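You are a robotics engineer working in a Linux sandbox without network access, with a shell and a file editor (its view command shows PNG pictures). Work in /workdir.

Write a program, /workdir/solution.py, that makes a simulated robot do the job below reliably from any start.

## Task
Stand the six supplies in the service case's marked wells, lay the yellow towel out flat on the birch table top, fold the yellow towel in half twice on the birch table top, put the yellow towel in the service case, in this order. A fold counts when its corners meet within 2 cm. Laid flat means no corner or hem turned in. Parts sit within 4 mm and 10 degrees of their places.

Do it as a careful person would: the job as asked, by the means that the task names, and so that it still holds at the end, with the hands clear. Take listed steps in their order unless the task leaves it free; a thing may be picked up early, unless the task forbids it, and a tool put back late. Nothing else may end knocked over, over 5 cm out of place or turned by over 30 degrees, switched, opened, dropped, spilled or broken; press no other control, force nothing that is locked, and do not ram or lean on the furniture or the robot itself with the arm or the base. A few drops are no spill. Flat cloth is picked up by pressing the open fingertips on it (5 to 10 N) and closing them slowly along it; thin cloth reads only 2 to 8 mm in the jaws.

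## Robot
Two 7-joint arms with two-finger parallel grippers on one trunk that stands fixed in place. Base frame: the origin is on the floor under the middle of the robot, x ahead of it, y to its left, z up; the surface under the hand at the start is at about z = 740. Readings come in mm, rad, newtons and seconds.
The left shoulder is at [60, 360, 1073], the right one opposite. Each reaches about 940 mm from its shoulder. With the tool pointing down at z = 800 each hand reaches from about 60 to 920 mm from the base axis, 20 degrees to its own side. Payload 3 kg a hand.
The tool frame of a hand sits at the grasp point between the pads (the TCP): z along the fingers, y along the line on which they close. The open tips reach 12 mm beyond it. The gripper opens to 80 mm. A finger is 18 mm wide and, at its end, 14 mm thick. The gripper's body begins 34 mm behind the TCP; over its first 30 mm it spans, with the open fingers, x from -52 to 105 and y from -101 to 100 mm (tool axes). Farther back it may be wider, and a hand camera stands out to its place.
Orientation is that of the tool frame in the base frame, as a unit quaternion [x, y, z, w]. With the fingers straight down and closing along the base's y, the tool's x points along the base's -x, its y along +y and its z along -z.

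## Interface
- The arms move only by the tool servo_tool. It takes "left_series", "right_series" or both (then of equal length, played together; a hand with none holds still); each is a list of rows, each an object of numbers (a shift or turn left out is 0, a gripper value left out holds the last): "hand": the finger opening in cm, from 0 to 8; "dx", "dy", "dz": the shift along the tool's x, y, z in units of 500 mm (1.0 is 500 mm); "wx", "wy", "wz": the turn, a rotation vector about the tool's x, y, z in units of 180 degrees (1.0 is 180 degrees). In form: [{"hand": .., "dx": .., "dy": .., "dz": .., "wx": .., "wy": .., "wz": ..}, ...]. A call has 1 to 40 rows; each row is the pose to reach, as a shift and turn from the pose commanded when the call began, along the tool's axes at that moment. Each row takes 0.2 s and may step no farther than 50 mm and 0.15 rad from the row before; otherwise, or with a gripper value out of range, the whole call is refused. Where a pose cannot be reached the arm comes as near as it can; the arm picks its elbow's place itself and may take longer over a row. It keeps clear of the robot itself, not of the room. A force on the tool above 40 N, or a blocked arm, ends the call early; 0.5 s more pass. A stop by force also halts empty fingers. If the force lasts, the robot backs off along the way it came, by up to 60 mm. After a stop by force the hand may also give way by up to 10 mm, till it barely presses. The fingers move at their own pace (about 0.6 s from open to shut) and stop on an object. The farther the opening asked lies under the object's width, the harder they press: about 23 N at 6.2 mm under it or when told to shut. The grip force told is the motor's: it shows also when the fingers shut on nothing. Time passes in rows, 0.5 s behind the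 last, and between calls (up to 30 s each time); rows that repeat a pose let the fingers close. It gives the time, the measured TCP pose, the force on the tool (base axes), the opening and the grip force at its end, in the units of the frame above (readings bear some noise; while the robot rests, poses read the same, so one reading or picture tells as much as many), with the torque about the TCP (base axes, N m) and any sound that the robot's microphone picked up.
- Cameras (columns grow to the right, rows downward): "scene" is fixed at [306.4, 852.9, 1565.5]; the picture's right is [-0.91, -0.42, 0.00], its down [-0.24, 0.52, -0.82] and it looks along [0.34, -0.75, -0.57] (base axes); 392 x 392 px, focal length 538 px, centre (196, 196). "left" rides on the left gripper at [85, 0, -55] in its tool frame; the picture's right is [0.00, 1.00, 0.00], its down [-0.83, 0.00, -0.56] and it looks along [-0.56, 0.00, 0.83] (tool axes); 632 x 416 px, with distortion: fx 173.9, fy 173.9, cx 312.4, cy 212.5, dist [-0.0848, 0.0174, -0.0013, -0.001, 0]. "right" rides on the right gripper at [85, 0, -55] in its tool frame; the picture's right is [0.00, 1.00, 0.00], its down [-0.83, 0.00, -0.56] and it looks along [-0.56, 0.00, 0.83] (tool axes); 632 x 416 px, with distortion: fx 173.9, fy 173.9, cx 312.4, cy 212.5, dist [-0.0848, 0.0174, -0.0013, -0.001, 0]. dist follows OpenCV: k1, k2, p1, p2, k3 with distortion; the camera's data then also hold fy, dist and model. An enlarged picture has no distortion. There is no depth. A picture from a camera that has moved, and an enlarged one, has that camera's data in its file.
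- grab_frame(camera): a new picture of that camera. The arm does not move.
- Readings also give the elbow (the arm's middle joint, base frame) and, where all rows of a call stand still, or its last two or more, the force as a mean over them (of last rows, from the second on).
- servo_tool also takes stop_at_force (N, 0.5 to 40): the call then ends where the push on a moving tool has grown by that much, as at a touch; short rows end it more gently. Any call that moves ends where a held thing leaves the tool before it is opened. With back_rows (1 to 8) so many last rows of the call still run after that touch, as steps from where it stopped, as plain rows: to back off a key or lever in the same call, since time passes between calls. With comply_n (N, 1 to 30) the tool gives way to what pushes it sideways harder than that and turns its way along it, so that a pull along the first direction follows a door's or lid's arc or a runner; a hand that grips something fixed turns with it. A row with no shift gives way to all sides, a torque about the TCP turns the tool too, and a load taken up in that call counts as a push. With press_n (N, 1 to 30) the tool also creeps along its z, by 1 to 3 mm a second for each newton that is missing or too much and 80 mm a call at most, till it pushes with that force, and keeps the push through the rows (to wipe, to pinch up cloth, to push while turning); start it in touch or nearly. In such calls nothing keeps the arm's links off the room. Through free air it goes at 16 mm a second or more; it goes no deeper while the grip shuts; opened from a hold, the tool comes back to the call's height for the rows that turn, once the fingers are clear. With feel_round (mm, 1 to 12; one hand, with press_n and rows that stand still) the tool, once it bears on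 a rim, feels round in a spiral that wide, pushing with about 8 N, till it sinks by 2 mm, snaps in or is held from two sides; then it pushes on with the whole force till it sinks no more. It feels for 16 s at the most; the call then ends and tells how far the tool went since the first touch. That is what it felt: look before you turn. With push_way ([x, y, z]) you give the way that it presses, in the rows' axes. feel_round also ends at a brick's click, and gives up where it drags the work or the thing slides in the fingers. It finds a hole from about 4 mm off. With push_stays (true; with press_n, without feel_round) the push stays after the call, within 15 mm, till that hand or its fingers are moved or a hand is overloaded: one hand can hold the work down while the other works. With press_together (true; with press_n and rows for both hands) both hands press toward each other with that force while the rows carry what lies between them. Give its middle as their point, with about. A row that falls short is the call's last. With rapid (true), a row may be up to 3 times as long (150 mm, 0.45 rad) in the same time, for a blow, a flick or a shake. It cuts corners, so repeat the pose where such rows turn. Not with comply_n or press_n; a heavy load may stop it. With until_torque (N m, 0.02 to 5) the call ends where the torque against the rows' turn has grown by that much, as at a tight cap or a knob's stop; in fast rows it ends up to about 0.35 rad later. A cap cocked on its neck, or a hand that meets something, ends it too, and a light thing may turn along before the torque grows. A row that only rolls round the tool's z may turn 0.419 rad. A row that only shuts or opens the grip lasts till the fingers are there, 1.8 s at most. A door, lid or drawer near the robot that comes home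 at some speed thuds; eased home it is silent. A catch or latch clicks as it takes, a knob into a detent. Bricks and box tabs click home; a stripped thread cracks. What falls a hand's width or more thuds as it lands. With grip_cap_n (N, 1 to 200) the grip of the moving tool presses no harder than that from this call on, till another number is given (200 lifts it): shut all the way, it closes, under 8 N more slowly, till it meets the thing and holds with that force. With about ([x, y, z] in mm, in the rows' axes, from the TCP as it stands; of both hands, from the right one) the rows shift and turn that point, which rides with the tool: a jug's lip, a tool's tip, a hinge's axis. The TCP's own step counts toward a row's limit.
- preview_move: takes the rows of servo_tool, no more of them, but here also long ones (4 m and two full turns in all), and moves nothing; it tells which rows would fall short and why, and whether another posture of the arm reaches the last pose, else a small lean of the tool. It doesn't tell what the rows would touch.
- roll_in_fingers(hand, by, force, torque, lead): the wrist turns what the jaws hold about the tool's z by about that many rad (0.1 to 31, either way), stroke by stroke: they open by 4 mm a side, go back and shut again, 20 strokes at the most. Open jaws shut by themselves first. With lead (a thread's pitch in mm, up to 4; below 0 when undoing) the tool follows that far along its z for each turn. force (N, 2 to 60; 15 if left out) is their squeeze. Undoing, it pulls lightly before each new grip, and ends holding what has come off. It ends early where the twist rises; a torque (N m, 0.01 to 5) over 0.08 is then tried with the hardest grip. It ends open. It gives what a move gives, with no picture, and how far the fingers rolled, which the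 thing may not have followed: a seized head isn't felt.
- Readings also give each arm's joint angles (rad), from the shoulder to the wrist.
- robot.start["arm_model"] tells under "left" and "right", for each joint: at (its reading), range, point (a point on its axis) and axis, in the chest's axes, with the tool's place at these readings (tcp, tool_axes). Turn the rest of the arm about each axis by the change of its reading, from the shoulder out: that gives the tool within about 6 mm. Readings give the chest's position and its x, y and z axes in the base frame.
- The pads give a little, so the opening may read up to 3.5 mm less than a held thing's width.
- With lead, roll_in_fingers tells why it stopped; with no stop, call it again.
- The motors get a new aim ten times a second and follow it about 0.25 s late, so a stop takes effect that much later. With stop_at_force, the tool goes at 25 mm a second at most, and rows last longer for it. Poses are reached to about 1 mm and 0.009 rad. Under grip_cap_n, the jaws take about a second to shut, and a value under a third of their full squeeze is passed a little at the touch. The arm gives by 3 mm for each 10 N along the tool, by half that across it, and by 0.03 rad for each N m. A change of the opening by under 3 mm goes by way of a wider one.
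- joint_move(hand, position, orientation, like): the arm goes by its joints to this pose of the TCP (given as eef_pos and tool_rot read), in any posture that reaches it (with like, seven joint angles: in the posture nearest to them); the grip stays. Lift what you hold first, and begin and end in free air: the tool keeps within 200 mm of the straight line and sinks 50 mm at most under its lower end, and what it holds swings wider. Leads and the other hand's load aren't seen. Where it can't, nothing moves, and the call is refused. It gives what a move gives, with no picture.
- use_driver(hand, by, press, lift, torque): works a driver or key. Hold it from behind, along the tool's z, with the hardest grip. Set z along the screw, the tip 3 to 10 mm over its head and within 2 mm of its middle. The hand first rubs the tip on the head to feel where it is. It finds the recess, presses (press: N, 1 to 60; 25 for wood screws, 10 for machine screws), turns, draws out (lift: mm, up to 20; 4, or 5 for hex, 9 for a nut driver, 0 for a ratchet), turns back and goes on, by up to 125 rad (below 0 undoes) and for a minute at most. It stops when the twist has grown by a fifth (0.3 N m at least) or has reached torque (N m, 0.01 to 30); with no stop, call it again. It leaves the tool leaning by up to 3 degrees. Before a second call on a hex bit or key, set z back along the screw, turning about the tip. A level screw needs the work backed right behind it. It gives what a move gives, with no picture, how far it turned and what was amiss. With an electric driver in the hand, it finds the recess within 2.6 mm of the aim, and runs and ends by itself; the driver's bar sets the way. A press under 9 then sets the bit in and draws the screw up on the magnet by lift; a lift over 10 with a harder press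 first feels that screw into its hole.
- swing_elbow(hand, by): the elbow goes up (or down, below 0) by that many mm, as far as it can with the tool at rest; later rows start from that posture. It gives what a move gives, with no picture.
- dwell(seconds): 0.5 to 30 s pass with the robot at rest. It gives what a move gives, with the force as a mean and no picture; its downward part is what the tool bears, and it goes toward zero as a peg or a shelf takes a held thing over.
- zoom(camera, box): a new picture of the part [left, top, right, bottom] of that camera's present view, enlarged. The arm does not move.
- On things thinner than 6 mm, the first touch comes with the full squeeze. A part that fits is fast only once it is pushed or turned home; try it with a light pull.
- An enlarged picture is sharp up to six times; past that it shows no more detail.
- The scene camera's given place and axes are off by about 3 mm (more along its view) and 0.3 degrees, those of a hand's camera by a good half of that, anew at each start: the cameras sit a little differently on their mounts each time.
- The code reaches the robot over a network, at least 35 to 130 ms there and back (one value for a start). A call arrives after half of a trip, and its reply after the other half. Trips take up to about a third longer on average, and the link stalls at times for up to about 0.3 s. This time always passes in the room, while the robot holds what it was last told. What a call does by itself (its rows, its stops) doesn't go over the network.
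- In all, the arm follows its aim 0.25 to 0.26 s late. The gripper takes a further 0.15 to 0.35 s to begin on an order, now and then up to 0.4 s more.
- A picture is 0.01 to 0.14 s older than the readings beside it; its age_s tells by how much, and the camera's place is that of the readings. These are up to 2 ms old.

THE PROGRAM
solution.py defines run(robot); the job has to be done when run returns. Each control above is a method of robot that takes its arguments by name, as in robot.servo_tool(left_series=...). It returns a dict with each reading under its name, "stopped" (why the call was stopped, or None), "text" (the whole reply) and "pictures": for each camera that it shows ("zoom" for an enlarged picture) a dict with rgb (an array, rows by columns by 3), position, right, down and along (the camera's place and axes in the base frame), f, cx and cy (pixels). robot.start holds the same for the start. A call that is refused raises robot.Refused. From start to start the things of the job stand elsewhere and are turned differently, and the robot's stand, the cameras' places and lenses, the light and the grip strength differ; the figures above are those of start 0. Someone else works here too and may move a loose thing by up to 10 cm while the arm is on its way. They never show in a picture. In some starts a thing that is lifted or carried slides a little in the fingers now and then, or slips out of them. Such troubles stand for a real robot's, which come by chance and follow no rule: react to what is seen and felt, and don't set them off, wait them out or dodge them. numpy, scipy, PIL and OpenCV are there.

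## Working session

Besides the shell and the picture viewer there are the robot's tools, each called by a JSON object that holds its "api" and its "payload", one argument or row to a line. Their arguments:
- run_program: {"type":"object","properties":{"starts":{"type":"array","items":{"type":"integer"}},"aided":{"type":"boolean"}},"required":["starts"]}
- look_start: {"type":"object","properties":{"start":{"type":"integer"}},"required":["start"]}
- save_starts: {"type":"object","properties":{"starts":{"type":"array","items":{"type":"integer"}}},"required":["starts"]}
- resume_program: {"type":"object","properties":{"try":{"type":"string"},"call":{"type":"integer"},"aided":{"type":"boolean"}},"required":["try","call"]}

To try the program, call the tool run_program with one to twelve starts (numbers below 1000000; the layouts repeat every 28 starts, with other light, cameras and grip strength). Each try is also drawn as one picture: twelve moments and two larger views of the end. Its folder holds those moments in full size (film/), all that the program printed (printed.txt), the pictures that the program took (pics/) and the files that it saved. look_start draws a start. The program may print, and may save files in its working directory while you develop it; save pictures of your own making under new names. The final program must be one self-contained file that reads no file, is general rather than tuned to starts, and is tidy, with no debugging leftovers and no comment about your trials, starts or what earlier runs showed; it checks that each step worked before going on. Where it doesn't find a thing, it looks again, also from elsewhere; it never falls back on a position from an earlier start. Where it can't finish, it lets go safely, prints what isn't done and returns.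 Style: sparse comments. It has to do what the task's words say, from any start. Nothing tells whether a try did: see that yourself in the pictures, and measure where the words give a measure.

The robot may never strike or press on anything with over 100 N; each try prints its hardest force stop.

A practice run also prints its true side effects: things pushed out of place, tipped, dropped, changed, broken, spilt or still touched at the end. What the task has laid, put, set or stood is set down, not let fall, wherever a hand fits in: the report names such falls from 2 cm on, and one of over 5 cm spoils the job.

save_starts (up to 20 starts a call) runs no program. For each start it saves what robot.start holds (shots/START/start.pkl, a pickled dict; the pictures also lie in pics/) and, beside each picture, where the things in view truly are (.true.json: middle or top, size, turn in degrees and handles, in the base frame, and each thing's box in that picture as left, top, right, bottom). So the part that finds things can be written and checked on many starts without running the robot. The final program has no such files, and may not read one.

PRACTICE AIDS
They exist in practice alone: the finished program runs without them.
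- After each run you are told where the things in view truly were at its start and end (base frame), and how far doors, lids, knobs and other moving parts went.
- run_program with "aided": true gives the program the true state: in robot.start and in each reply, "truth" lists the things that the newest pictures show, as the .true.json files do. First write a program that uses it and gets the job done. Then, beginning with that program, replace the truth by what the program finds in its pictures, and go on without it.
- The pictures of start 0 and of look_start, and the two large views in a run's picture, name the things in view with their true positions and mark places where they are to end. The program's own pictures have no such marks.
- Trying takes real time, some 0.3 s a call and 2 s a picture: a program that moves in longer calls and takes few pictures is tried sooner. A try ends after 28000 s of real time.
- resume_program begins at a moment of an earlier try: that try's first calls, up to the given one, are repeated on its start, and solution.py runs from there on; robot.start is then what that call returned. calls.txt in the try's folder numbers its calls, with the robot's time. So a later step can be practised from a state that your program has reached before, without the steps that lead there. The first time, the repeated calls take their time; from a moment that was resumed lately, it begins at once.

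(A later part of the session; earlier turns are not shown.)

```bash
cd /workdir && ls src && wc -l src/*.py && cat mk.sh
```

```text
a_motion.py
b_vision.py
base0.py
c_find.py
cal.py
d_supplies.py
dbg.py
e0.py
e1.py
e10.py
e11.py
e12.py
e13.py
e14.py
e15.py
e16.py
e17.py
e18.py
e2.py
e3.py
e4.py
e5.py
e6.py
e7.py
e8.py
e9.py
e_outline.py
f_towel.py
g_fold.py
  211 src/a_motion.py
  127 src/b_vision.py
   74 src/base0.py
  156 src/c_find.py
    1 src/cal.py
  300 src/d_supplies.py
   90 src/dbg.py
   10 src/e0.py
   35 src/e1.py
    6 src/e10.py
    5 src/e11.py
   15 src/e12.py
   19 src/e13.py
   21 src/e14.py
   19 src/e15.py
   25 src/e16.py
   15 src/e17.py
   20 src/e18.py
   26 src/e2.py
   36 src/e3.py
   19 src/e4.py
   13 src/e5.py
   34 src/e6.py
   16 src/e7.py
   14 src/e8.py
   20 src/e9.py
   75 src/e_outline.py
  260 src/f_towel.py
   86 src/g_fold.py
 1748 total
cd /workdir; cat src/a_motion.py src/b_vision.py src/c_find.py src/d_supplies.py src/e_outline.py src/f_towel.py src/g_fold.py src/dbg.py src/cal.py src/$1.py > solution.py; python3 -c "import ast;ast.parse(open('solution.py').read())"
```

```bash
cd /workdir && cat src/a_motion.py src/b_vision.py
```

```text
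"""Packs the service case: six supplies into their wells, then the towel, spread out and folded twice."""
import itertools
from collections import namedtuple

import cv2
import numpy as np
from scipy import ndimage, optimize
from scipy.spatial.transform import Rotation as Rot

HANDS = ("left", "right")
OTHER = {"left": "right", "right": "left"}
SIDE = {"left": 1.0, "right": -1.0}
SHOULDER = {h: np.array([60.0, 360.0 * SIDE[h], 1073.0]) for h in HANDS}
UP = np.array([0.0, 0.0, 1.0])
FLIP = np.diag([-1.0, 1.0, -1.0])
TABLE = 740.0
TIP = 12.3
CRUISE = TABLE + 215


class Failed(Exception):
    pass


def vec(*parts):
    return np.hstack(parts).astype(float)


def norm(v):
    return np.linalg.norm(v, axis=-1)


def unit(v):
    v = np.asarray(v, float)
    return v / np.maximum(norm(v), 1e-9)[..., None]


def heading(v):
    return float(np.degrees(np.arctan2(v[1], v[0])))


def toward(deg):
    return np.array([np.cos(np.radians(deg)), np.sin(np.radians(deg))])


def wrap(deg, period=360.0):
    return (deg + period / 2) % period - period / 2


def ori(yaw=0.0, pitch=0.0, roll=0.0):
    """Tool axes: fingers down, leaning by pitch toward the heading yaw; the camera is behind them."""
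    return Rot.from_euler("ZYX", [yaw, -pitch, roll], degrees=True).as_matrix() @ FLIP


def angles(r):
    return Rot.from_matrix(r @ FLIP).as_euler("ZYX", degrees=True) * [1, -1, 1]


def wrist_turn(hand, p, yaw):
    """The last joint's angle for a hand at p; it works from about -200 to 110 degrees."""
    return wrap(SIDE[hand] * (yaw - heading(p[:2] - SHOULDER[hand][:2])) + 45) - 45


def stretch(hand, p, r):
    """Distance from shoulder to wrist; the straight arm measures 719 mm."""
    flange = p - 207 * r[:, 2] - SHOULDER[hand]
    return norm(flange - 88 * unit(flange - (flange @ r[:, 2]) * r[:, 2]))


def in_reach(hand, p, r):
    near = norm(p[:2] - SHOULDER[hand][:2])
    return near > 270 and 215 < stretch(hand, p, r) < 707 and -198 < wrist_turn(hand, p, angles(r)[0]) < 108


def turn_between(a, b):
    return Rot.from_matrix(a.T @ b).as_rotvec()


def blend(a, b, t):
    return a[0] + t * (b[0] - a[0]), a[1] @ Rot.from_rotvec(t * turn_between(a[1], b[1])).as_matrix()


class Rig:
    """Moves to poses given in the base frame, on top of the robot's relative rows."""

    def __init__(self, robot):
        self.robot = robot
        self.last = robot.start
        self.aim = {h: self.pose(h) for h in HANDS}

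    def pose(self, hand):
        return vec(self.last[hand + "_eef_pos"]), Rot.from_quat(self.last[hand + "_tool_rot"]).as_matrix()

    def at(self, hand):
        return self.pose(hand)[0]

    def gap(self, hand):
        return self.last[hand + "_finger_gap"]

    def joints(self, hand):
        return vec(self.last[hand + "_joint angles"])

    def force(self, hand):
        return vec(self.last.get(hand + "_mean force") or self.last[hand + "_wrist_force"])

    def rows(self, hand, track):
        p0, r0 = self.aim[hand]
        rows = []
        for p, r, gap in track:
            step = vec(r0.T @ (p - p0) / 500, turn_between(r0, r) / np.pi)
            rows.append(dict(zip(("dx", "dy", "dz", "wx", "wy", "wz"), map(float, step))))
            if gap is not None:
                rows[-1]["hand"] = float(np.clip(gap / 10, 0, 8))
        return rows

    def play(self, tracks, **options):
        """Runs lists of (position, axes, opening); returns why they stopped early, or None."""
        count = max(len(t) for t in tracks.values())
        for first in range(0, count, 40):
            part = {h: t[first:first + 40] for h, t in tracks.items()}
            self.last = self.robot.servo_tool(**{h + "_series": self.rows(h, t) for h, t in part.items()}, **options)
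            stopped = self.last["stopped"]
            for hand, track in part.items():
                self.follow(hand, track[-1][:2], bool(stopped) or "press_n" in options or "comply_n" in options)
            if stopped:
                return stopped
            if any(norm(self.aim[h][0] - t[-1][0]) > 9 or norm(turn_between(self.aim[h][1], t[-1][1])) > 0.019
                   for h, t in part.items()):
                break
        return None

    def follow(self, hand, aim, lost):
        p, r = self.pose(hand)
        p = p - 0.25 * UP * self.force(hand)[2] * (abs(self.force(hand)[2]) > 2.5)
        off, twist = norm(p - aim[0]), norm(turn_between(aim[1], r))
        shift = 1.0 if lost or off > 3 else 0.25
        self.aim[hand] = (aim[0] + shift * (p - aim[0]), blend(aim, (p, r), 1.0 if twist > 0.02 else 0.2)[1])

    def path(self, ways, step=40.0, turn=0.13, hold=0, **options):
        """Moves the hands together through their waypoints (position, axes, opening); None keeps a value."""
        now = {h: self.aim[h] for h in ways}
        tracks = {h: [] for h in ways}
        for k in range(max(len(w) for w in ways.values())):
            goals = {}
            for hand, way in ways.items():
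                p, r, gap = way[min(k, len(way) - 1)]
                goals[hand] = (now[hand][0] if p is None else vec(p), now[hand][1] if r is None else r, gap)
            count = int(np.ceil(max(max(norm(g[0] - now[h][0]) / step, norm(turn_between(now[h][1], g[1])) / turn, 1)
                                    for h, g in goals.items())))
            for hand, goal in goals.items():
                tracks[hand] += [(*blend(now[hand], goal, (i + 1) / count), goal[2]) for i in range(count)]
                now[hand] = goal[:2]
        return self.play({h: t + t[-1:] * hold for h, t in tracks.items()}, **options)

    def go(self, goals, **options):
        return self.path({h: [g] for h, g in goals.items()}, **options)

    def move(self, hand, p=None, r=None, gap=None, **options):
        return self.go({hand: (p, r, gap)}, **options)

    def shift(self, hand, by, **options):
        return self.move(hand, self.aim[hand][0] + by, **options)

    def settle(self, hand, p, r):
        """Takes out what is left of the pose error."""
        for _ in range(3):
            if norm(self.at(hand) - p) < 0.4 and norm(turn_between(self.pose(hand)[1], r)) < 0.006:
                break
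            self.aim[hand] = self.pose(hand)
            self.move(hand, p, r)

    def arc(self, hand, p, r, gap=None, height=CRUISE):
        """Waypoints that rise, swing about the shoulder with the wrist turning the way it can, and end above p."""
        def polar(q, axes):
            reach, (yaw, pitch, roll) = q[:2] - SHOULDER[hand][:2], angles(axes)
            return vec(norm(reach), heading(reach), max(q[2], height), wrist_turn(hand, q, yaw), pitch, roll)

        way = []
        for far, bearing, z, turn, pitch, roll in np.linspace(polar(*self.aim[hand]), polar(vec(p), r), 4):
            q = vec(SHOULDER[hand][:2] + far * toward(bearing), z)
            way.append((q, ori(bearing + SIDE[hand] * turn, pitch, roll), gap if way else None))
        return way

    def travel(self, hand, p, r, gap=None, height=CRUISE, **options):
        way = self.arc(hand, p, r, gap, height)
        stopped = self.path({hand: way}, **options)
        if not stopped and (norm(self.at(hand) - way[-1][0]) > 8 or abs(self.joints(hand)[[2, 4]]).max() > 1.6):
            self.untangle(hand, *way[-1][:2])
        if not stopped and norm(self.aim[hand][0] - p) > 2:
            stopped = self.move(hand, p, r, gap, **options)
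        return stopped

    def untangle(self, hand, p, r):
        """Goes to a pose by the joints, into the plain elbow-up posture."""
        like = [-SIDE[hand] * np.radians(heading(p - SHOULDER[hand])), 0.3, 0, 1.7, 0, 1.1,
                np.radians(wrist_turn(hand, p, angles(r)[0]))]
        try:
            self.last = self.robot.joint_move(hand=hand, position=p.tolist(), like=[float(a) for a in like],
                                              orientation=Rot.from_matrix(r).as_quat().tolist())
        except self.robot.Refused:
            return
        self.aim[hand] = self.pose(hand)

    def park(self, hand):
        p = vec(400, 560 * SIDE[hand], TABLE + 300)
        if norm(self.at(hand) - p) > 30:
            self.travel(hand, p, ori(), 80)

    def wait(self, seconds):
        self.last = self.robot.dwell(seconds=seconds)

LENS = np.array([85.0, 0.0, -55.0])
LENS_AXES = np.array([[0.0, 1.0, 0.0], [-0.826, 0.0, -0.563], [-0.563, 0.0, 0.826]])
WOOD_TINT = np.array([0.2, 0.34])
PADS_SEEN = np.array([0.4, 29.5, 105.65])


def ramp(value, low, high):
    return np.clip((value - low) / (high - low), 0, 1)


def grid(centre, half, step):
    """Points of a square raster; the first index runs along x."""
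    ticks = np.arange(-half, half + step / 2, step)
    return np.stack(np.meshgrid(ticks, ticks, indexing="ij"), -1) + centre[:2]


def lifted(xy, z):
    return np.concatenate([xy, np.full(np.shape(xy)[:-1] + (1,), float(z))], -1)


def tint_of(rgb):
    level = np.log(rgb.astype(np.float32) + 4)
    return level[..., :2] - level[..., 1:]


class View:
    """An undistorted picture with its camera."""

    def __init__(self, picture, offset, cast):
        self.rgb = np.asarray(picture["rgb"])
        self.axes = np.array([picture["right"], picture["down"], picture["along"]], float)
        self.origin = picture["position"] + offset @ self.axes
        self.f, self.middle = picture["f"], vec(picture["cx"], picture["cy"]) - 0.5
        self.tint = tint_of(cv2.GaussianBlur(self.rgb, (0, 0), 0.8)) - np.float32(cast)

    def project(self, points):
        q = (points - self.origin) @ self.axes.T
        return self.middle + self.f * q[..., :2] / np.maximum(q[..., 2:], 1)

    def on_plane(self, pixels, z):
        ray = lifted((np.asarray(pixels, float) - self.middle) / self.f, 1) @ self.axes
        return self.origin + ray * (z - self.origin[2]) / ray[..., 2:]

    def read(self, image, points, outside=0.0):
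        pixels = self.project(points)
        return ndimage.map_coordinates(image, [pixels[..., 1], pixels[..., 0]], order=1, cval=outside)

    def likeness(self, tint, least=0.55):
        """How far each pixel has this hue, with at least that share of its strength."""
        along, across = self.tint @ unit(tint), self.tint @ unit([-tint[1], tint[0]])
        stray = np.degrees(np.abs(np.arctan2(across, along)))
        width = 12 if min(tint) > 0.18 else 25
        return ramp(along / norm(tint), least - 0.15, least + 0.15) * ramp(stray, width + 4, width - 4)

    def bare(self):
        """Pixels that show the bare birch."""
        red = self.rgb[..., 0]
        wood = (norm(self.tint - WOOD_TINT) < 0.18) | ((red > 248) & (abs(self.tint[..., 1] - 0.3) < 0.18))
        return np.float32(wood & (red > 0.4 * np.percentile(red, 85)))


def blobs(mask, count, least=25):
    """The pixels (column, row) of the largest patches."""
    _, labels, stats, _ = cv2.connectedComponentsWithStats(np.uint8(mask))
    largest = 1 + np.argsort(-stats[1:, 4])[:count]
    return [np.argwhere(labels == k)[:, ::-1] for k in largest if stats[k, 4] >= least]


class Eyes:
    def __init__(self, rig):
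        self.rig = rig
        self.offset = {h: np.zeros(3) for h in HANDS}
        self.cast = {h: np.zeros(2) for h in HANDS}

    def snap(self, hand, low, high):
        """An enlarged picture between two corners, given as slopes from the optical axis."""
        lens = self.rig.robot.start["pictures"][hand]
        size = vec(np.shape(lens["rgb"])[1::-1])
        low, high = (vec(lens["cx"], lens["cy"]) + lens["f"] * vec(corner) for corner in (low, high))
        low = np.clip(low, 0, size - 40)
        box = vec(low, np.clip(high, low + 40, size))
        reply = self.rig.robot.zoom(camera=hand, box=[int(b) for b in box])
        return View(reply["pictures"]["zoom"], self.offset[hand], self.cast[hand])

    def look(self, hand, point, radius):
        p, r = self.rig.pose(hand)
        q = LENS_AXES @ (r.T @ (point - p) - LENS)
        slope, half = np.arctan2(q[:2], q[2]), np.arctan2(radius, np.hypot(q[:2], q[2]))
        return self.snap(hand, *np.tan(np.clip([slope - half, slope + half], -1.2, 1.2)))

    def look_from(self, hand, eye, yaw, point, radius, alone=True):
        """Brings the camera to eye, or as near as it reaches, with the point in view above the fingers."""
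        for _ in range(30):
            to = point - eye
            r = ori(yaw, np.clip(np.degrees(np.arctan2(to[:2] @ toward(yaw), -to[2])) - 20, -35, 25))
            if stretch(hand, eye - r @ LENS, r) < 690:
                break
            eye = eye + vec(15 * unit(SHOULDER[hand][:2] - eye[:2]), 0)
        if alone:
            self.rig.park(OTHER[hand])
        self.rig.travel(hand, eye - r @ LENS, r, 80)
        return self.look(hand, point, radius)

    def calibrate(self, hand):
        """Over bare table: the colour cast from the wood, the camera's seat from the open fingertips."""
        view = self.snap(hand, (-0.55, -0.2), (0.55, 0.5))
        u, v = np.meshgrid(np.arange(0.28, 0.5, 0.0005), np.arange(0.18, 0.4, 0.0005))
        inner, top = [], []
        for side in (-1, 1):
            red = view.read(np.float32(view.rgb[..., 0]), view.origin + 100 * np.dstack([side * u, v, u * 0 + 1]) @ view.axes)
            dark, light = np.percentile(red, [5, 70])
            parts, _ = ndimage.label(red < (dark + light) / 2)
            pad = parts == np.bincount(parts[parts > 0], minlength=2).argmax()
            if light < 1.6 * dark or pad[0].any() or pad[:, 0].any():
                return False
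            inner.append(u[0, np.argmax(pad.sum(0) > 30)])
            top.append(v[np.argmax(pad.sum(1) > 50), 0])
        depth = self.rig.gap(hand) / sum(inner)
        offset = PADS_SEEN - depth * vec((inner[1] - inner[0]) / 2, np.mean(top), 1)
        cast = np.median(view.tint[:len(view.tint) // 2].reshape(-1, 2), 0) - WOOD_TINT
        log('calib', hand, offset.round(2), cast.round(2))
        if norm(offset) > 15 or norm(cast) > 0.25:
            return False
        self.offset[hand], self.cast[hand] = offset, self.cast[hand] + cast
        return True
```

```bash
cd /workdir && cat src/c_find.py src/d_supplies.py
```

```text
Supply = namedtuple("Supply", "name tint radius label neck cap height well")
SUPPLIES = (
    Supply("air duster", (-0.45, -0.5), 17.5, 67, 75, 10, 98, (64, 118.4)),
    Supply("screen cleaner", (-0.62, 0.55), 15, 55, 63, 8.7, 82, (2, 120.5)),
    Supply("swab tube", (0.2, 1.35), 10.5, 66, 73, 9.5, 85, (64, 76.4)),
    Supply("thermal paste", (0.65, 1.0), 13.5, 27, 34, 12.5, 46, (-58, 78)),
    Supply("fan oil", (1.15, 0.15), 12, 39, 47, 7, 66, (-58, 120.5)),
    Supply("solder tube", (0.42, -0.63), 9, 53, 60, 8, 72, (2, 76.5)),
)
Sighting = namedtuple("Sighting", "score foot axis")
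FLOOR, DECK, RIM = TABLE + 7, TABLE + 28.5, TABLE + 33


class Frame:
    """A place and a heading on the table."""

    def __init__(self, origin, yaw):
        self.origin, self.yaw = vec(origin)[:2], yaw
        self.axes = np.array([toward(yaw), toward(yaw + 90)])

    def __call__(self, *local):
        return self.origin + np.asarray(local[0] if len(local) == 1 else local, float) @ self.axes

    def local(self, points):
        return (np.asarray(points)[..., :2] - self.origin) @ self.axes.T

    @classmethod
    def through(cls, local, world):
        a, b = (np.asarray(p, float) @ [1, 1j] for p in (local, world))
        yaw = np.degrees(np.angle(np.sum((b - b.mean()) * np.conj(a - a.mean()))))
        return cls(np.mean(world, 0) - cls((0, 0), yaw)(np.mean(local, 0)), yaw)


def ring_score(view, shade, supply, places):
    circle = toward(np.arange(0, 360, 10)).T
    total = 0
    for extra, weight in ((2.3, 1), (-1.2, -1), (5.8, -1)):
        total = total + weight * view.read(shade, lifted(places[..., None, :] + (supply.radius + extra) * circle, DECK))
    return np.clip(total, 0, 1).mean(-1)


def ring_shade(view, supply):
    light = view.rgb.max(-1).astype(np.float32)
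    return view.likeness(supply.tint, 0.35) * light / np.maximum(ndimage.maximum_filter(light, 7), 1)


def find_ring(view, supply, near, reach):
    shade = ring_shade(view, supply)
    for half, step in ((reach, 1.5), (1.6, 0.2)):
        places = grid(near, half, step).reshape(-1, 2)
        score = ring_score(view, shade, supply, places)
        near = places[score.argmax()]
    return near, score.max()


def colour_edges(view, supply, foot, axis):
    """Points on the outline of a supply's label and cap, with their outward directions."""
    sight = unit(foot + axis * supply.height / 2 - view.origin)
    side = unit(np.cross(axis, sight))
    front = np.cross(axis, side)
    turn = np.radians(np.linspace(-75, 75, 9))[:, None]
    spoke, tangent = np.cos(turn) * front + np.sin(turn) * side, np.cos(turn) * side - np.sin(turn) * front
    upward = unit(np.cross(tangent, sight))
    upward *= np.sign(upward @ axis)[:, None]
    points, normals = [], []
    for radius, low, high, near in ((supply.radius, 5, supply.label, 1),
                                    (supply.cap, supply.neck + 1, supply.height, np.sign(sight @ axis))):
        points += [radius * spoke + low * axis, near * radius * spoke + high * axis]
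        normals += [-upward, upward]
        for way in (side, -side):
            points.append(radius * way + np.linspace(low + 2, high - 2, 9)[:, None] * axis)
            normals.append(np.tile(way, (9, 1)))
    return np.vstack(points), np.vstack(normals)


def outline_score(sights, supply, foot, axis, margin, shifts=0):
    score = 0
    for view, shade in sights:
        points, normals = colour_edges(view, supply, foot, axis)
        inside, outside = (view.read(shade, foot + shifts + points + way * margin * normals) for way in (-1, 1))
        score = score + (inside * (1 - outside)).mean(-1) / len(sights)
    return score


def slide_supply(sights, supply, foot, axis, reach):
    """Slides the supply's outline sideways till it matches the pictures best."""
    for half, step, margin in ((reach, 3, 4), (4, 1, 1.8), (1.2, 0.2, 0.9)):
        shifts = lifted(grid(np.zeros(2), half, step).reshape(-1, 1, 2), 0)
        score = outline_score(sights, supply, foot, axis, margin, shifts)
        foot = foot + shifts[score > score.max() - 0.005, 0].mean(0)
    return Sighting(outline_score(sights, supply, foot, axis, 1.8), foot, axis)


def turn_supply(sights, supply, middle, yaw, rise):
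    """Fits place and direction in space, which takes two views."""
    def pose(v):
        axis = vec(toward(v[3]) * np.cos(np.radians(v[4])), np.sin(np.radians(v[4])))
        return v[:3] - axis * supply.height / 2, axis

    best = vec(middle, yaw, rise)
    for margin in (5, 3, 1.8):
        simplex = np.vstack([best, best + 1.6 * margin * np.eye(5)])
        best = optimize.minimize(lambda v: -outline_score(sights, supply, *pose(v), margin), best, method="Nelder-Mead",
                                 options={"initial_simplex": simplex, "maxfev": 110}).x
    return Sighting(outline_score(sights, supply, *pose(best), 1.8), *pose(best))


def best_of(sightings):
    return max(sightings, key=lambda s: s.score, default=Sighting(0.0, None, None))


def find_standing(views, supply, z=TABLE):
    sights = [(view, view.likeness(supply.tint)) for view in views]
    return best_of(slide_supply(sights, supply, vec(view.on_plane(pixels.mean(0), z + share * supply.height)[:2], z), UP, 24)
                   for view, shade in sights for pixels in blobs(shade > 0.5, 5) for share in (0.4, 0.9))


def find_fallen(views, supply):
    sights = [(view, view.likeness(supply.tint)) for view in views]
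    guesses = []
    for view, shade in sights:
        for pixels in blobs(shade > 0.5, 5):
            for z, (yaw, rise), along in itertools.product(
                    TABLE + supply.radius + np.arange(0, 70, 12), [(y, 0) for y in range(0, 360, 20)] + [(0, 90)],
                    (0.12, -0.38)):
                axis = UP if rise else vec(toward(yaw), 0)
                middle = view.on_plane(pixels.mean(0), z) + along * supply.height * axis
                score = outline_score(sights, supply, middle - axis * supply.height / 2, axis, 5)
                guesses.append((score, middle, yaw, rise))
    guesses.sort(key=lambda guess: -guess[0])
    fits = [turn_supply(sights, supply, *guess[1:]) for guess in guesses[:6]]
    return best_of(fit for fit in fits if TABLE - 6 < fit.foot[2] < TABLE + 90)


def find_case(view, housed):
    """The case's frame, from its empty wells' rings and the supplies in the others, and the wells that bear it out."""
    marks = []
    for supply in SUPPLIES:
        if supply in housed:
            seen = find_standing([view], supply, FLOOR)
            found = [(seen.foot[:2], seen.score)] if seen.score else []
        else:
            mask = ndimage.binary_closing(view.likeness(supply.tint, 0.35) > 0.5, iterations=2)
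            found = [find_ring(view, supply, view.on_plane(pixels.mean(0), DECK), 15) for pixels in blobs(mask, 6)]
        log('   mark', supply.name, supply in housed, [round(float(f[1]), 2) for f in found if f[1] > .2])
        marks += [(supply, place) for place, score in found if score > 0.3]
    best = {}
    for (a, p), (b, q) in itertools.combinations(marks, 2):
        if a != b:
            frame = Frame.through([a.well, b.well], [p, q])
            best = max(best, {s: place for s, place in marks if norm(frame(s.well) - place) < 5}, key=len)
    if len(best) < 4:
        return None, []
    return Frame.through([s.well for s in best], list(best.values())), list(best)


Job = namedtuple("Job", "supply hand offset width pick put goal")


def hand_boxes(gap):
    """The hand as boxes in tool axes, for the half with y above zero."""
    g = gap / 2
    return np.array([[(-9.5, g, -6), (9.5, g + 14.5, TIP)], [(-10.5, g + 8, -15), (10.5, g + 21, -6)],
                     [(-11, g + 12, -34), (11, g + 26.5, -15)], [(-20, 0, -110), (20, 103, -34)],
                     [(-52, 0, -80), (-29, 17, -39)], [(66, 0, -80), (107, 16, -35)]])


def clearance(p, r, gap, points):
    local = (points[norm(points - p) < 170] - p) @ r
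    local[:, 1] = abs(local[:, 1])
    boxes = hand_boxes(gap)[:, :, None]
    return norm(np.maximum(np.maximum(boxes[:, 0] - local, local - boxes[:, 1]), 0)).min(initial=50)


def supply_points(supply, foot, axis):
    circle = toward(np.arange(0, 360, 30)).T @ np.linalg.svd(axis[None])[2][1:]
    levels = [(supply.radius, z) for z in np.arange(supply.label + 5, 0, -9)]
    levels += [(supply.cap, supply.height), (supply.cap, supply.height - 9), (supply.cap / 3, supply.height)]
    return foot + np.vstack([radius * circle + z * axis for radius, z in levels])


def bench_points(case):
    """Room to keep out of: the case, the parts beside its wells and the leaflet that leans behind the supplies."""
    x, y = grid(np.zeros(2), 400, 10).reshape(-1, 2).T
    z = np.select([x >= 245, (y >= 200) & (x > -70), (abs(x) <= 100) & (abs(y) <= 150)],
                  [TABLE + (x - 240) * 1.6, TABLE + np.where(x > 90, 64, 28), RIM])
    return np.c_[case(np.c_[x, y]), z][z > 0]


def first_choice(options):
    return max(options, key=lambda option: option[0], default=(None, None))


def merit(hand, p, r, gap, points):
    """Rates a pose by the room around the hand and the ease of the arm; None if it will not do."""
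    if not (in_reach(hand, p, r) and in_reach(hand, vec(p[:2], CRUISE), r)):
        return None
    room = clearance(p, r, gap, points)
    strain = 0.1 * max(stretch(hand, p, r) - 685, 0) + 0.004 * abs(wrist_turn(hand, p, angles(r)[0]) + 30)
    return 20 + min(room, 10) - strain - 0.035 * abs(angles(r)[1]) if room > 1.5 else None


class Supplies:
    def __init__(self, rig, eyes):
        self.rig, self.eyes = rig, eyes
        self.case = None
        self.housed = set()
        self.seen = {}

    def loose(self):
        return [s for s in SUPPLIES if s not in self.housed]

    def locate_case(self):
        """Finds the case; a supply that no view shows in its well counts as loose again."""
        spots = [(650, 190), (650, -50), (650, 420), (480, 190), (780, 190), (480, -100), (600, -350)]
        looks = [(vec(spot) - [40, 0], vec(spot), 185) for spot in spots]
        if self.case:
            looks = [(self.case(x, y), self.case(0, 100), 130) for x, y in ((-130, 100), (-60, -30), (-90, 200))] + looks
        sure, sightings = set(), 0
        for eye, spot, radius in looks:
            hand = "left" if spot[1] > -60 else "right"
            view = self.eyes.look_from(hand, vec(eye, TABLE + 175 + radius), 0, vec(spot, DECK), radius)
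            case, agreed = find_case(view, self.housed)
            log('case', case and (case.origin.round(1), round(case.yaw, 2)), len(agreed))
            if case:
                self.case, sure, sightings = case, sure | set(agreed), sightings + 1
                if self.housed <= sure or sightings == 3:
                    break
        if not sightings:
            raise Failed("the service case was not found")
        self.housed &= sure

    def survey(self, first=()):
        """Looks for the loose supplies, place by place, each place from two sides."""
        places = [self.case(p) for p in ((160, 40), (130, -210), (10, -20), (160, 190), (-20, -300), (-200, 100),
                                         (-200, -150), (0, 250), (-200, 350), (-200, -400), (160, -90))]
        best = {s: best_of([]) for s in self.loose()}
        for spot in list(first) + places:
            hand = "left" if spot[1] > -30 else "right"
            views = [self.eyes.look_from(hand, vec(spot + [-90, y], TABLE + 290), 0, vec(spot, TABLE + 30), 150)
                     for y in (70, -70)]
            for supply in best:
                for find, handicap in ((find_standing, 0), (find_fallen, 0.1)):
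                    if best[supply].score < 0.55:
                        seen = find(views, supply)
                        log('  see', supply.name, find.__name__, round(seen.score, 2), seen.score > .3 and (self.rig.robot.err(supply, seen.foot + seen.axis * supply.height / 2), seen.foot[2].round(), seen.axis.round(2)))
                        if seen.score > best[supply].score + handicap:
                            best[supply] = seen
            if all(seen.score >= 0.55 for seen in best.values()):
                break
        self.seen = {s: seen for s, seen in best.items() if seen.score > 0.38}

    def obstacles(self, but):
        return np.vstack([bench_points(self.case)]
                         + [supply_points(s, vec(self.case(s.well), FLOOR), UP) for s in self.housed]
                         + [supply_points(s, seen.foot, seen.axis) for s, seen in self.seen.items() if s != but])

    def free_spot(self):
        """A bare patch of table that both hands reach."""
        middle = vec(400, 0)
        view = self.eyes.look_from("left", vec(middle, TABLE + 330), 0, vec(middle, TABLE), 230)
        places = grid(middle, 240, 4)
        bare = ndimage.median_filter(view.read(view.bare(), lifted(places, TABLE)) > 0.5, 3)
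        worth = np.minimum(4 * ndimage.distance_transform_edt(bare), 135) - 0.15 * norm(places - middle)
        return places.reshape(-1, 2)[worth.argmax()]

    def plan_upright(self, supply, goal):
        """The hand, lean and headings with the most room around the supply and around its goal."""
        def best_axes(hand, p, lean, gap):
            rated = ((merit(hand, p, r, gap, points), r) for r in (ori(yaw, lean) for yaw in range(-180, 180, 10)))
            return first_choice(option for option in rated if option[0])

        points, options = self.obstacles(supply), []
        slim = supply.cap < supply.radius - 2
        width = supply.cap + (supply.cap if slim else supply.radius)
        depths = (supply.height - supply.neck - 15.5,) if slim else (12, 4)
        for hand, depth, lean in itertools.product(HANDS, depths, (0, 8, -8, 16, -16, 24, -24, -34)):
            offset = (supply.height - depth) * UP
            here, pick = best_axes(hand, self.seen[supply].foot + offset, lean, width + 14)
            there, put = best_axes(hand, goal + offset, lean, width + 8) if here else (None, None)
            if there:
                options.append((here + there + 0.25 * depth, Job(supply, hand, offset, width, pick, put, goal)))
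        return first_choice(options)[1]

    def plan_raise(self, supply):
        """Takes a lying supply at a slant, so that a quarter turn of the hand stands it up on the spot."""
        (_, foot, axis), points, options = self.seen[supply], self.obstacles(supply), []
        pick, put = ori(heading(axis), -48), ori(heading(axis), 42)
        along = max(0.55 * supply.height, 33)
        offset = along * axis + (max(supply.radius + 2, 17) + TABLE - foot[2] - along * axis[2]) * UP
        goal = vec((foot + offset)[:2], TABLE)
        for hand in HANDS:
            rates = [merit(hand, p, r, 2 * supply.radius + 14, points) for p, r in ((foot + offset, pick), (goal + along * UP, put))]
            sideways = abs(np.sin(np.radians(wrist_turn(hand, goal, heading(axis)))))
            if all(rates) and sideways > 0.8 and self.case.local(goal)[0] < -200:
                options.append((sideways, Job(supply, hand, offset, 2 * supply.radius, pick, put, goal)))
        return first_choice(options)[1]

    def plan_lay(self, supply, spot):
        """Takes a fallen supply from above and lays it where there is room to raise it."""
        (_, foot, axis), points, options = self.seen[supply], self.obstacles(supply), []
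        holds = [(z, supply.radius) for z in np.linspace(9, supply.label, 4)] + [(supply.height - 7, supply.cap)]
        for hand, (along, radius), flip, lean, roll, way in itertools.product(
                HANDS, holds, (0, 180), (0, 15, -15, -30), (0, 20, -20), (90, -90)):
            offset = along * axis + max(2, 16 - supply.radius + abs(roll) * 0.4) * UP
            pick = ori(heading(axis) + flip, lean, roll)
            bearing = heading(spot - SHOULDER[hand][:2]) + way
            put = ori(bearing + flip, lean)
            rate = merit(hand, foot + offset, pick, 2 * radius + 8, points)
            if rate and in_reach(hand, vec(spot, TABLE), put):
                goal = vec(spot - along * toward(bearing), TABLE + supply.radius)
                rate -= 0.05 * abs(along - 0.45 * supply.height) + 0.15 * abs(roll)
                options.append((rate, Job(supply, hand, offset, 2 * radius, pick, put, goal)))
        return first_choice(options)[1]

    def next_job(self):
        loose = [s for s in self.loose() if s in self.seen]
        for supply in sorted(loose, key=lambda s: self.seen[s].axis[2] > 0.9):
            if self.seen[supply].axis[2] > 0.9:
                job = self.plan_upright(supply, vec(self.case(supply.well), FLOOR))
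                if not job and self.case.local(self.seen[supply].foot)[0] > -150:
                    job = self.plan_upright(supply, vec(self.free_spot(), TABLE))
            else:
                job = self.plan_raise(supply) or self.plan_lay(supply, self.free_spot())
            if job:
                return job
        return None

    def pick(self, job):
        """Grips the supply; False if it or its neighbours are no longer where they were seen."""
        rig, supply, hand = self.rig, job.supply, job.hand
        _, foot, axis = self.seen[supply]
        middle, opening = foot + 0.6 * supply.height * axis, job.width + 14
        rig.park(OTHER[hand])
        rig.travel(hand, vec((foot + job.offset)[:2], CRUISE), job.pick, 80, grip_cap_n=200)
        view = self.eyes.look(hand, middle, 125)
        for other in self.seen:
            seen = find_standing([view], other)
            if other != supply and seen.score > 0.6 and self.seen[other].axis[2] > 0.9:
                self.seen[other] = seen
        room = [clearance(foot + job.offset, job.pick, gap, self.obstacles(supply)) for gap in (opening, opening - 6)]
        opening -= 6 * (room[0] < 1.5)
        if max(room) < 0.5 or slide_supply([(view, view.likeness(supply.tint))], supply, foot, axis, 6).score < 0.25:
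            return False
        over = job.offset + (supply.height * axis[2] - job.offset[2] + 17 if axis[2] > 0.9 else 35) * UP
        rig.move(hand, foot + over + 18 * UP, job.pick, opening, step=25)
        view = self.eyes.look(hand, middle, 60)
        score, foot, _ = slide_supply([(view, view.likeness(supply.tint))], supply, foot, axis, 9)
        log(' hover', round(score, 2), rig.robot.err(supply, foot + axis * supply.height / 2))
        if score < 0.3:
            return False
        rig.settle(hand, foot + over, job.pick)
        if rig.move(hand, foot + job.offset, job.pick, step=4, stop_at_force=5):
            if norm(rig.at(hand) - foot - job.offset) > 5:
                return False
        else:
            rig.settle(hand, foot + job.offset, job.pick)
        rig.move(hand, gap=0)
        log(' shut', brief(rig, hand), job.width); inhand(rig, hand, supply)
        if abs(rig.gap(hand) - job.width + 1) > 4:
            rig.move(hand, gap=opening)
            return False
        return True

    def holding(self, job):
        return self.rig.gap(job.hand) > 8

    def carry(self, job, grip):
        """Takes the supply over its goal, no higher than the things on the way require."""
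        rig, hand, points = self.rig, job.hand, self.obstacles(job.supply)
        start = rig.at(hand)[2] + 25
        upright = self.seen[job.supply].axis[2] > 0.9
        for z in np.arange(max(start, DECK + 28 + grip[2]) if upright else CRUISE - 30, CRUISE + 20, 8):
            way = rig.arc(hand, job.goal + grip, job.put, height=z)
            poses = [blend(a, b, t) for a, b in zip(way, way[1:]) for t in np.linspace(0, 1, 12)]
            tall = points[points[:, 2] > z - grip[2] - 18, :2]
            if all(clearance(p, r, job.width, points) > 14 and norm(tall - p[:2]).min(initial=99) > job.supply.radius + 18
                   for p, r in poses):
                break
        rig.move(hand, way[0][0], step=12)
        return self.holding(job) and not rig.path({hand: way}, step=30) and self.holding(job)

    def let_go(self, job):
        self.rig.move(job.hand, gap=job.width + 8)
        self.rig.shift(job.hand, 50 * UP, step=12)

    def set_down(self, job, grip):
        rig, hand, supply = self.rig, job.hand, job.supply
        axis = job.put @ job.pick.T @ self.seen[supply].axis
        rig.move(hand, job.goal + grip + (18 - supply.height * min(axis[2], 0)) * UP, job.put, step=20)
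        rig.move(hand, job.goal + grip - 6 * UP, job.put, step=2, stop_at_force=3)
        held = self.holding(job)
        self.let_go(job)
        self.seen[supply] = Sighting(1.0, job.goal, UP if axis[2] > 0.9 else vec(unit(axis[:2]), 0))
        return held

    def insert(self, job, grip):
        rig, hand, well = self.rig, job.hand, job.goal[:2]
        found, score = find_ring(self.eyes.look(hand, vec(well, DECK), 55), job.supply, well, 6)
        log(' ring', round(score, 2), (found - well).round(1), (found - job.supply.well - rig.robot.all['service case']['centre'][:2]).round(1))
        if score < 0.35:
            rig.travel(hand, vec(well + 20 * toward(angles(job.put)[0]), CRUISE), job.put)
            found, score = find_ring(self.eyes.look(hand, vec(well, DECK), 55), job.supply, well, 9)
            if score < 0.35:
                return False
        rig.path({hand: [(vec(found, rig.at(hand)[2]), job.put, None), (vec(found, DECK + 18) + grip, None, None)]}, step=20)
        rig.settle(hand, vec(found, DECK + 18) + grip, job.put); inhand(rig, hand, job.supply)
        seat, down = vec(found, FLOOR) + grip, (-UP @ job.put).tolist()
        for left, options in ((0, None), (2, {"press_n": 5}), (14, {"press_n": 7, "feel_round": 4})):
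            if self.holding(job) and rig.at(hand)[2] - seat[2] > left:
                if options:
                    rig.move(hand, hold=4, push_way=down, **options)
                else:
                    rig.move(hand, seat - 2 * UP, job.put, step=2.5, stop_at_force=4)
                log(' down', options, round(rig.at(hand)[2] - seat[2], 1), brief(rig, hand)[:90])
        if not self.holding(job) or rig.at(hand)[2] - seat[2] > 14:
            return False
        self.let_go(job)
        self.case = Frame(self.case.origin + found - well, self.case.yaw)
        self.housed.add(job.supply)
        del self.seen[job.supply]
        return True

    def do(self, job):
        grip = job.put @ job.pick.T @ job.offset
        if not self.pick(job):
            return False
        if self.carry(job, grip) and (self.insert if job.goal[2] == FLOOR else self.set_down)(job, grip):
            return True
        if self.holding(job) and self.rig.gap(job.hand) < job.width + 3:
            back = job._replace(put=job.pick, goal=self.seen[job.supply].foot)
            self.rig.travel(job.hand, vec((back.goal + job.offset)[:2], CRUISE), job.pick)
            self.set_down(back, job.offset)
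        else:
            self.housed.add(job.supply)
            self.rig.wait(3)
        return False

    def stow(self):
        self.locate_case()
        self.survey()
        for _ in range(24):
            job = self.next_job()
            if job: log(job.supply.name, job.hand, job.offset.round(), angles(job.pick).round(), angles(job.put).round(), job.goal.round())
            if job and self.do(job):
                continue
            here = [self.rig.at(job.hand)[:2]] if job else []
            waiting = self.loose()
            self.locate_case()
            if not self.loose() or not job and self.loose() == waiting:
                break
            self.survey(here)
        if self.loose():
            raise Failed("not in their wells: " + ", ".join(s.name for s in self.loose()))
```

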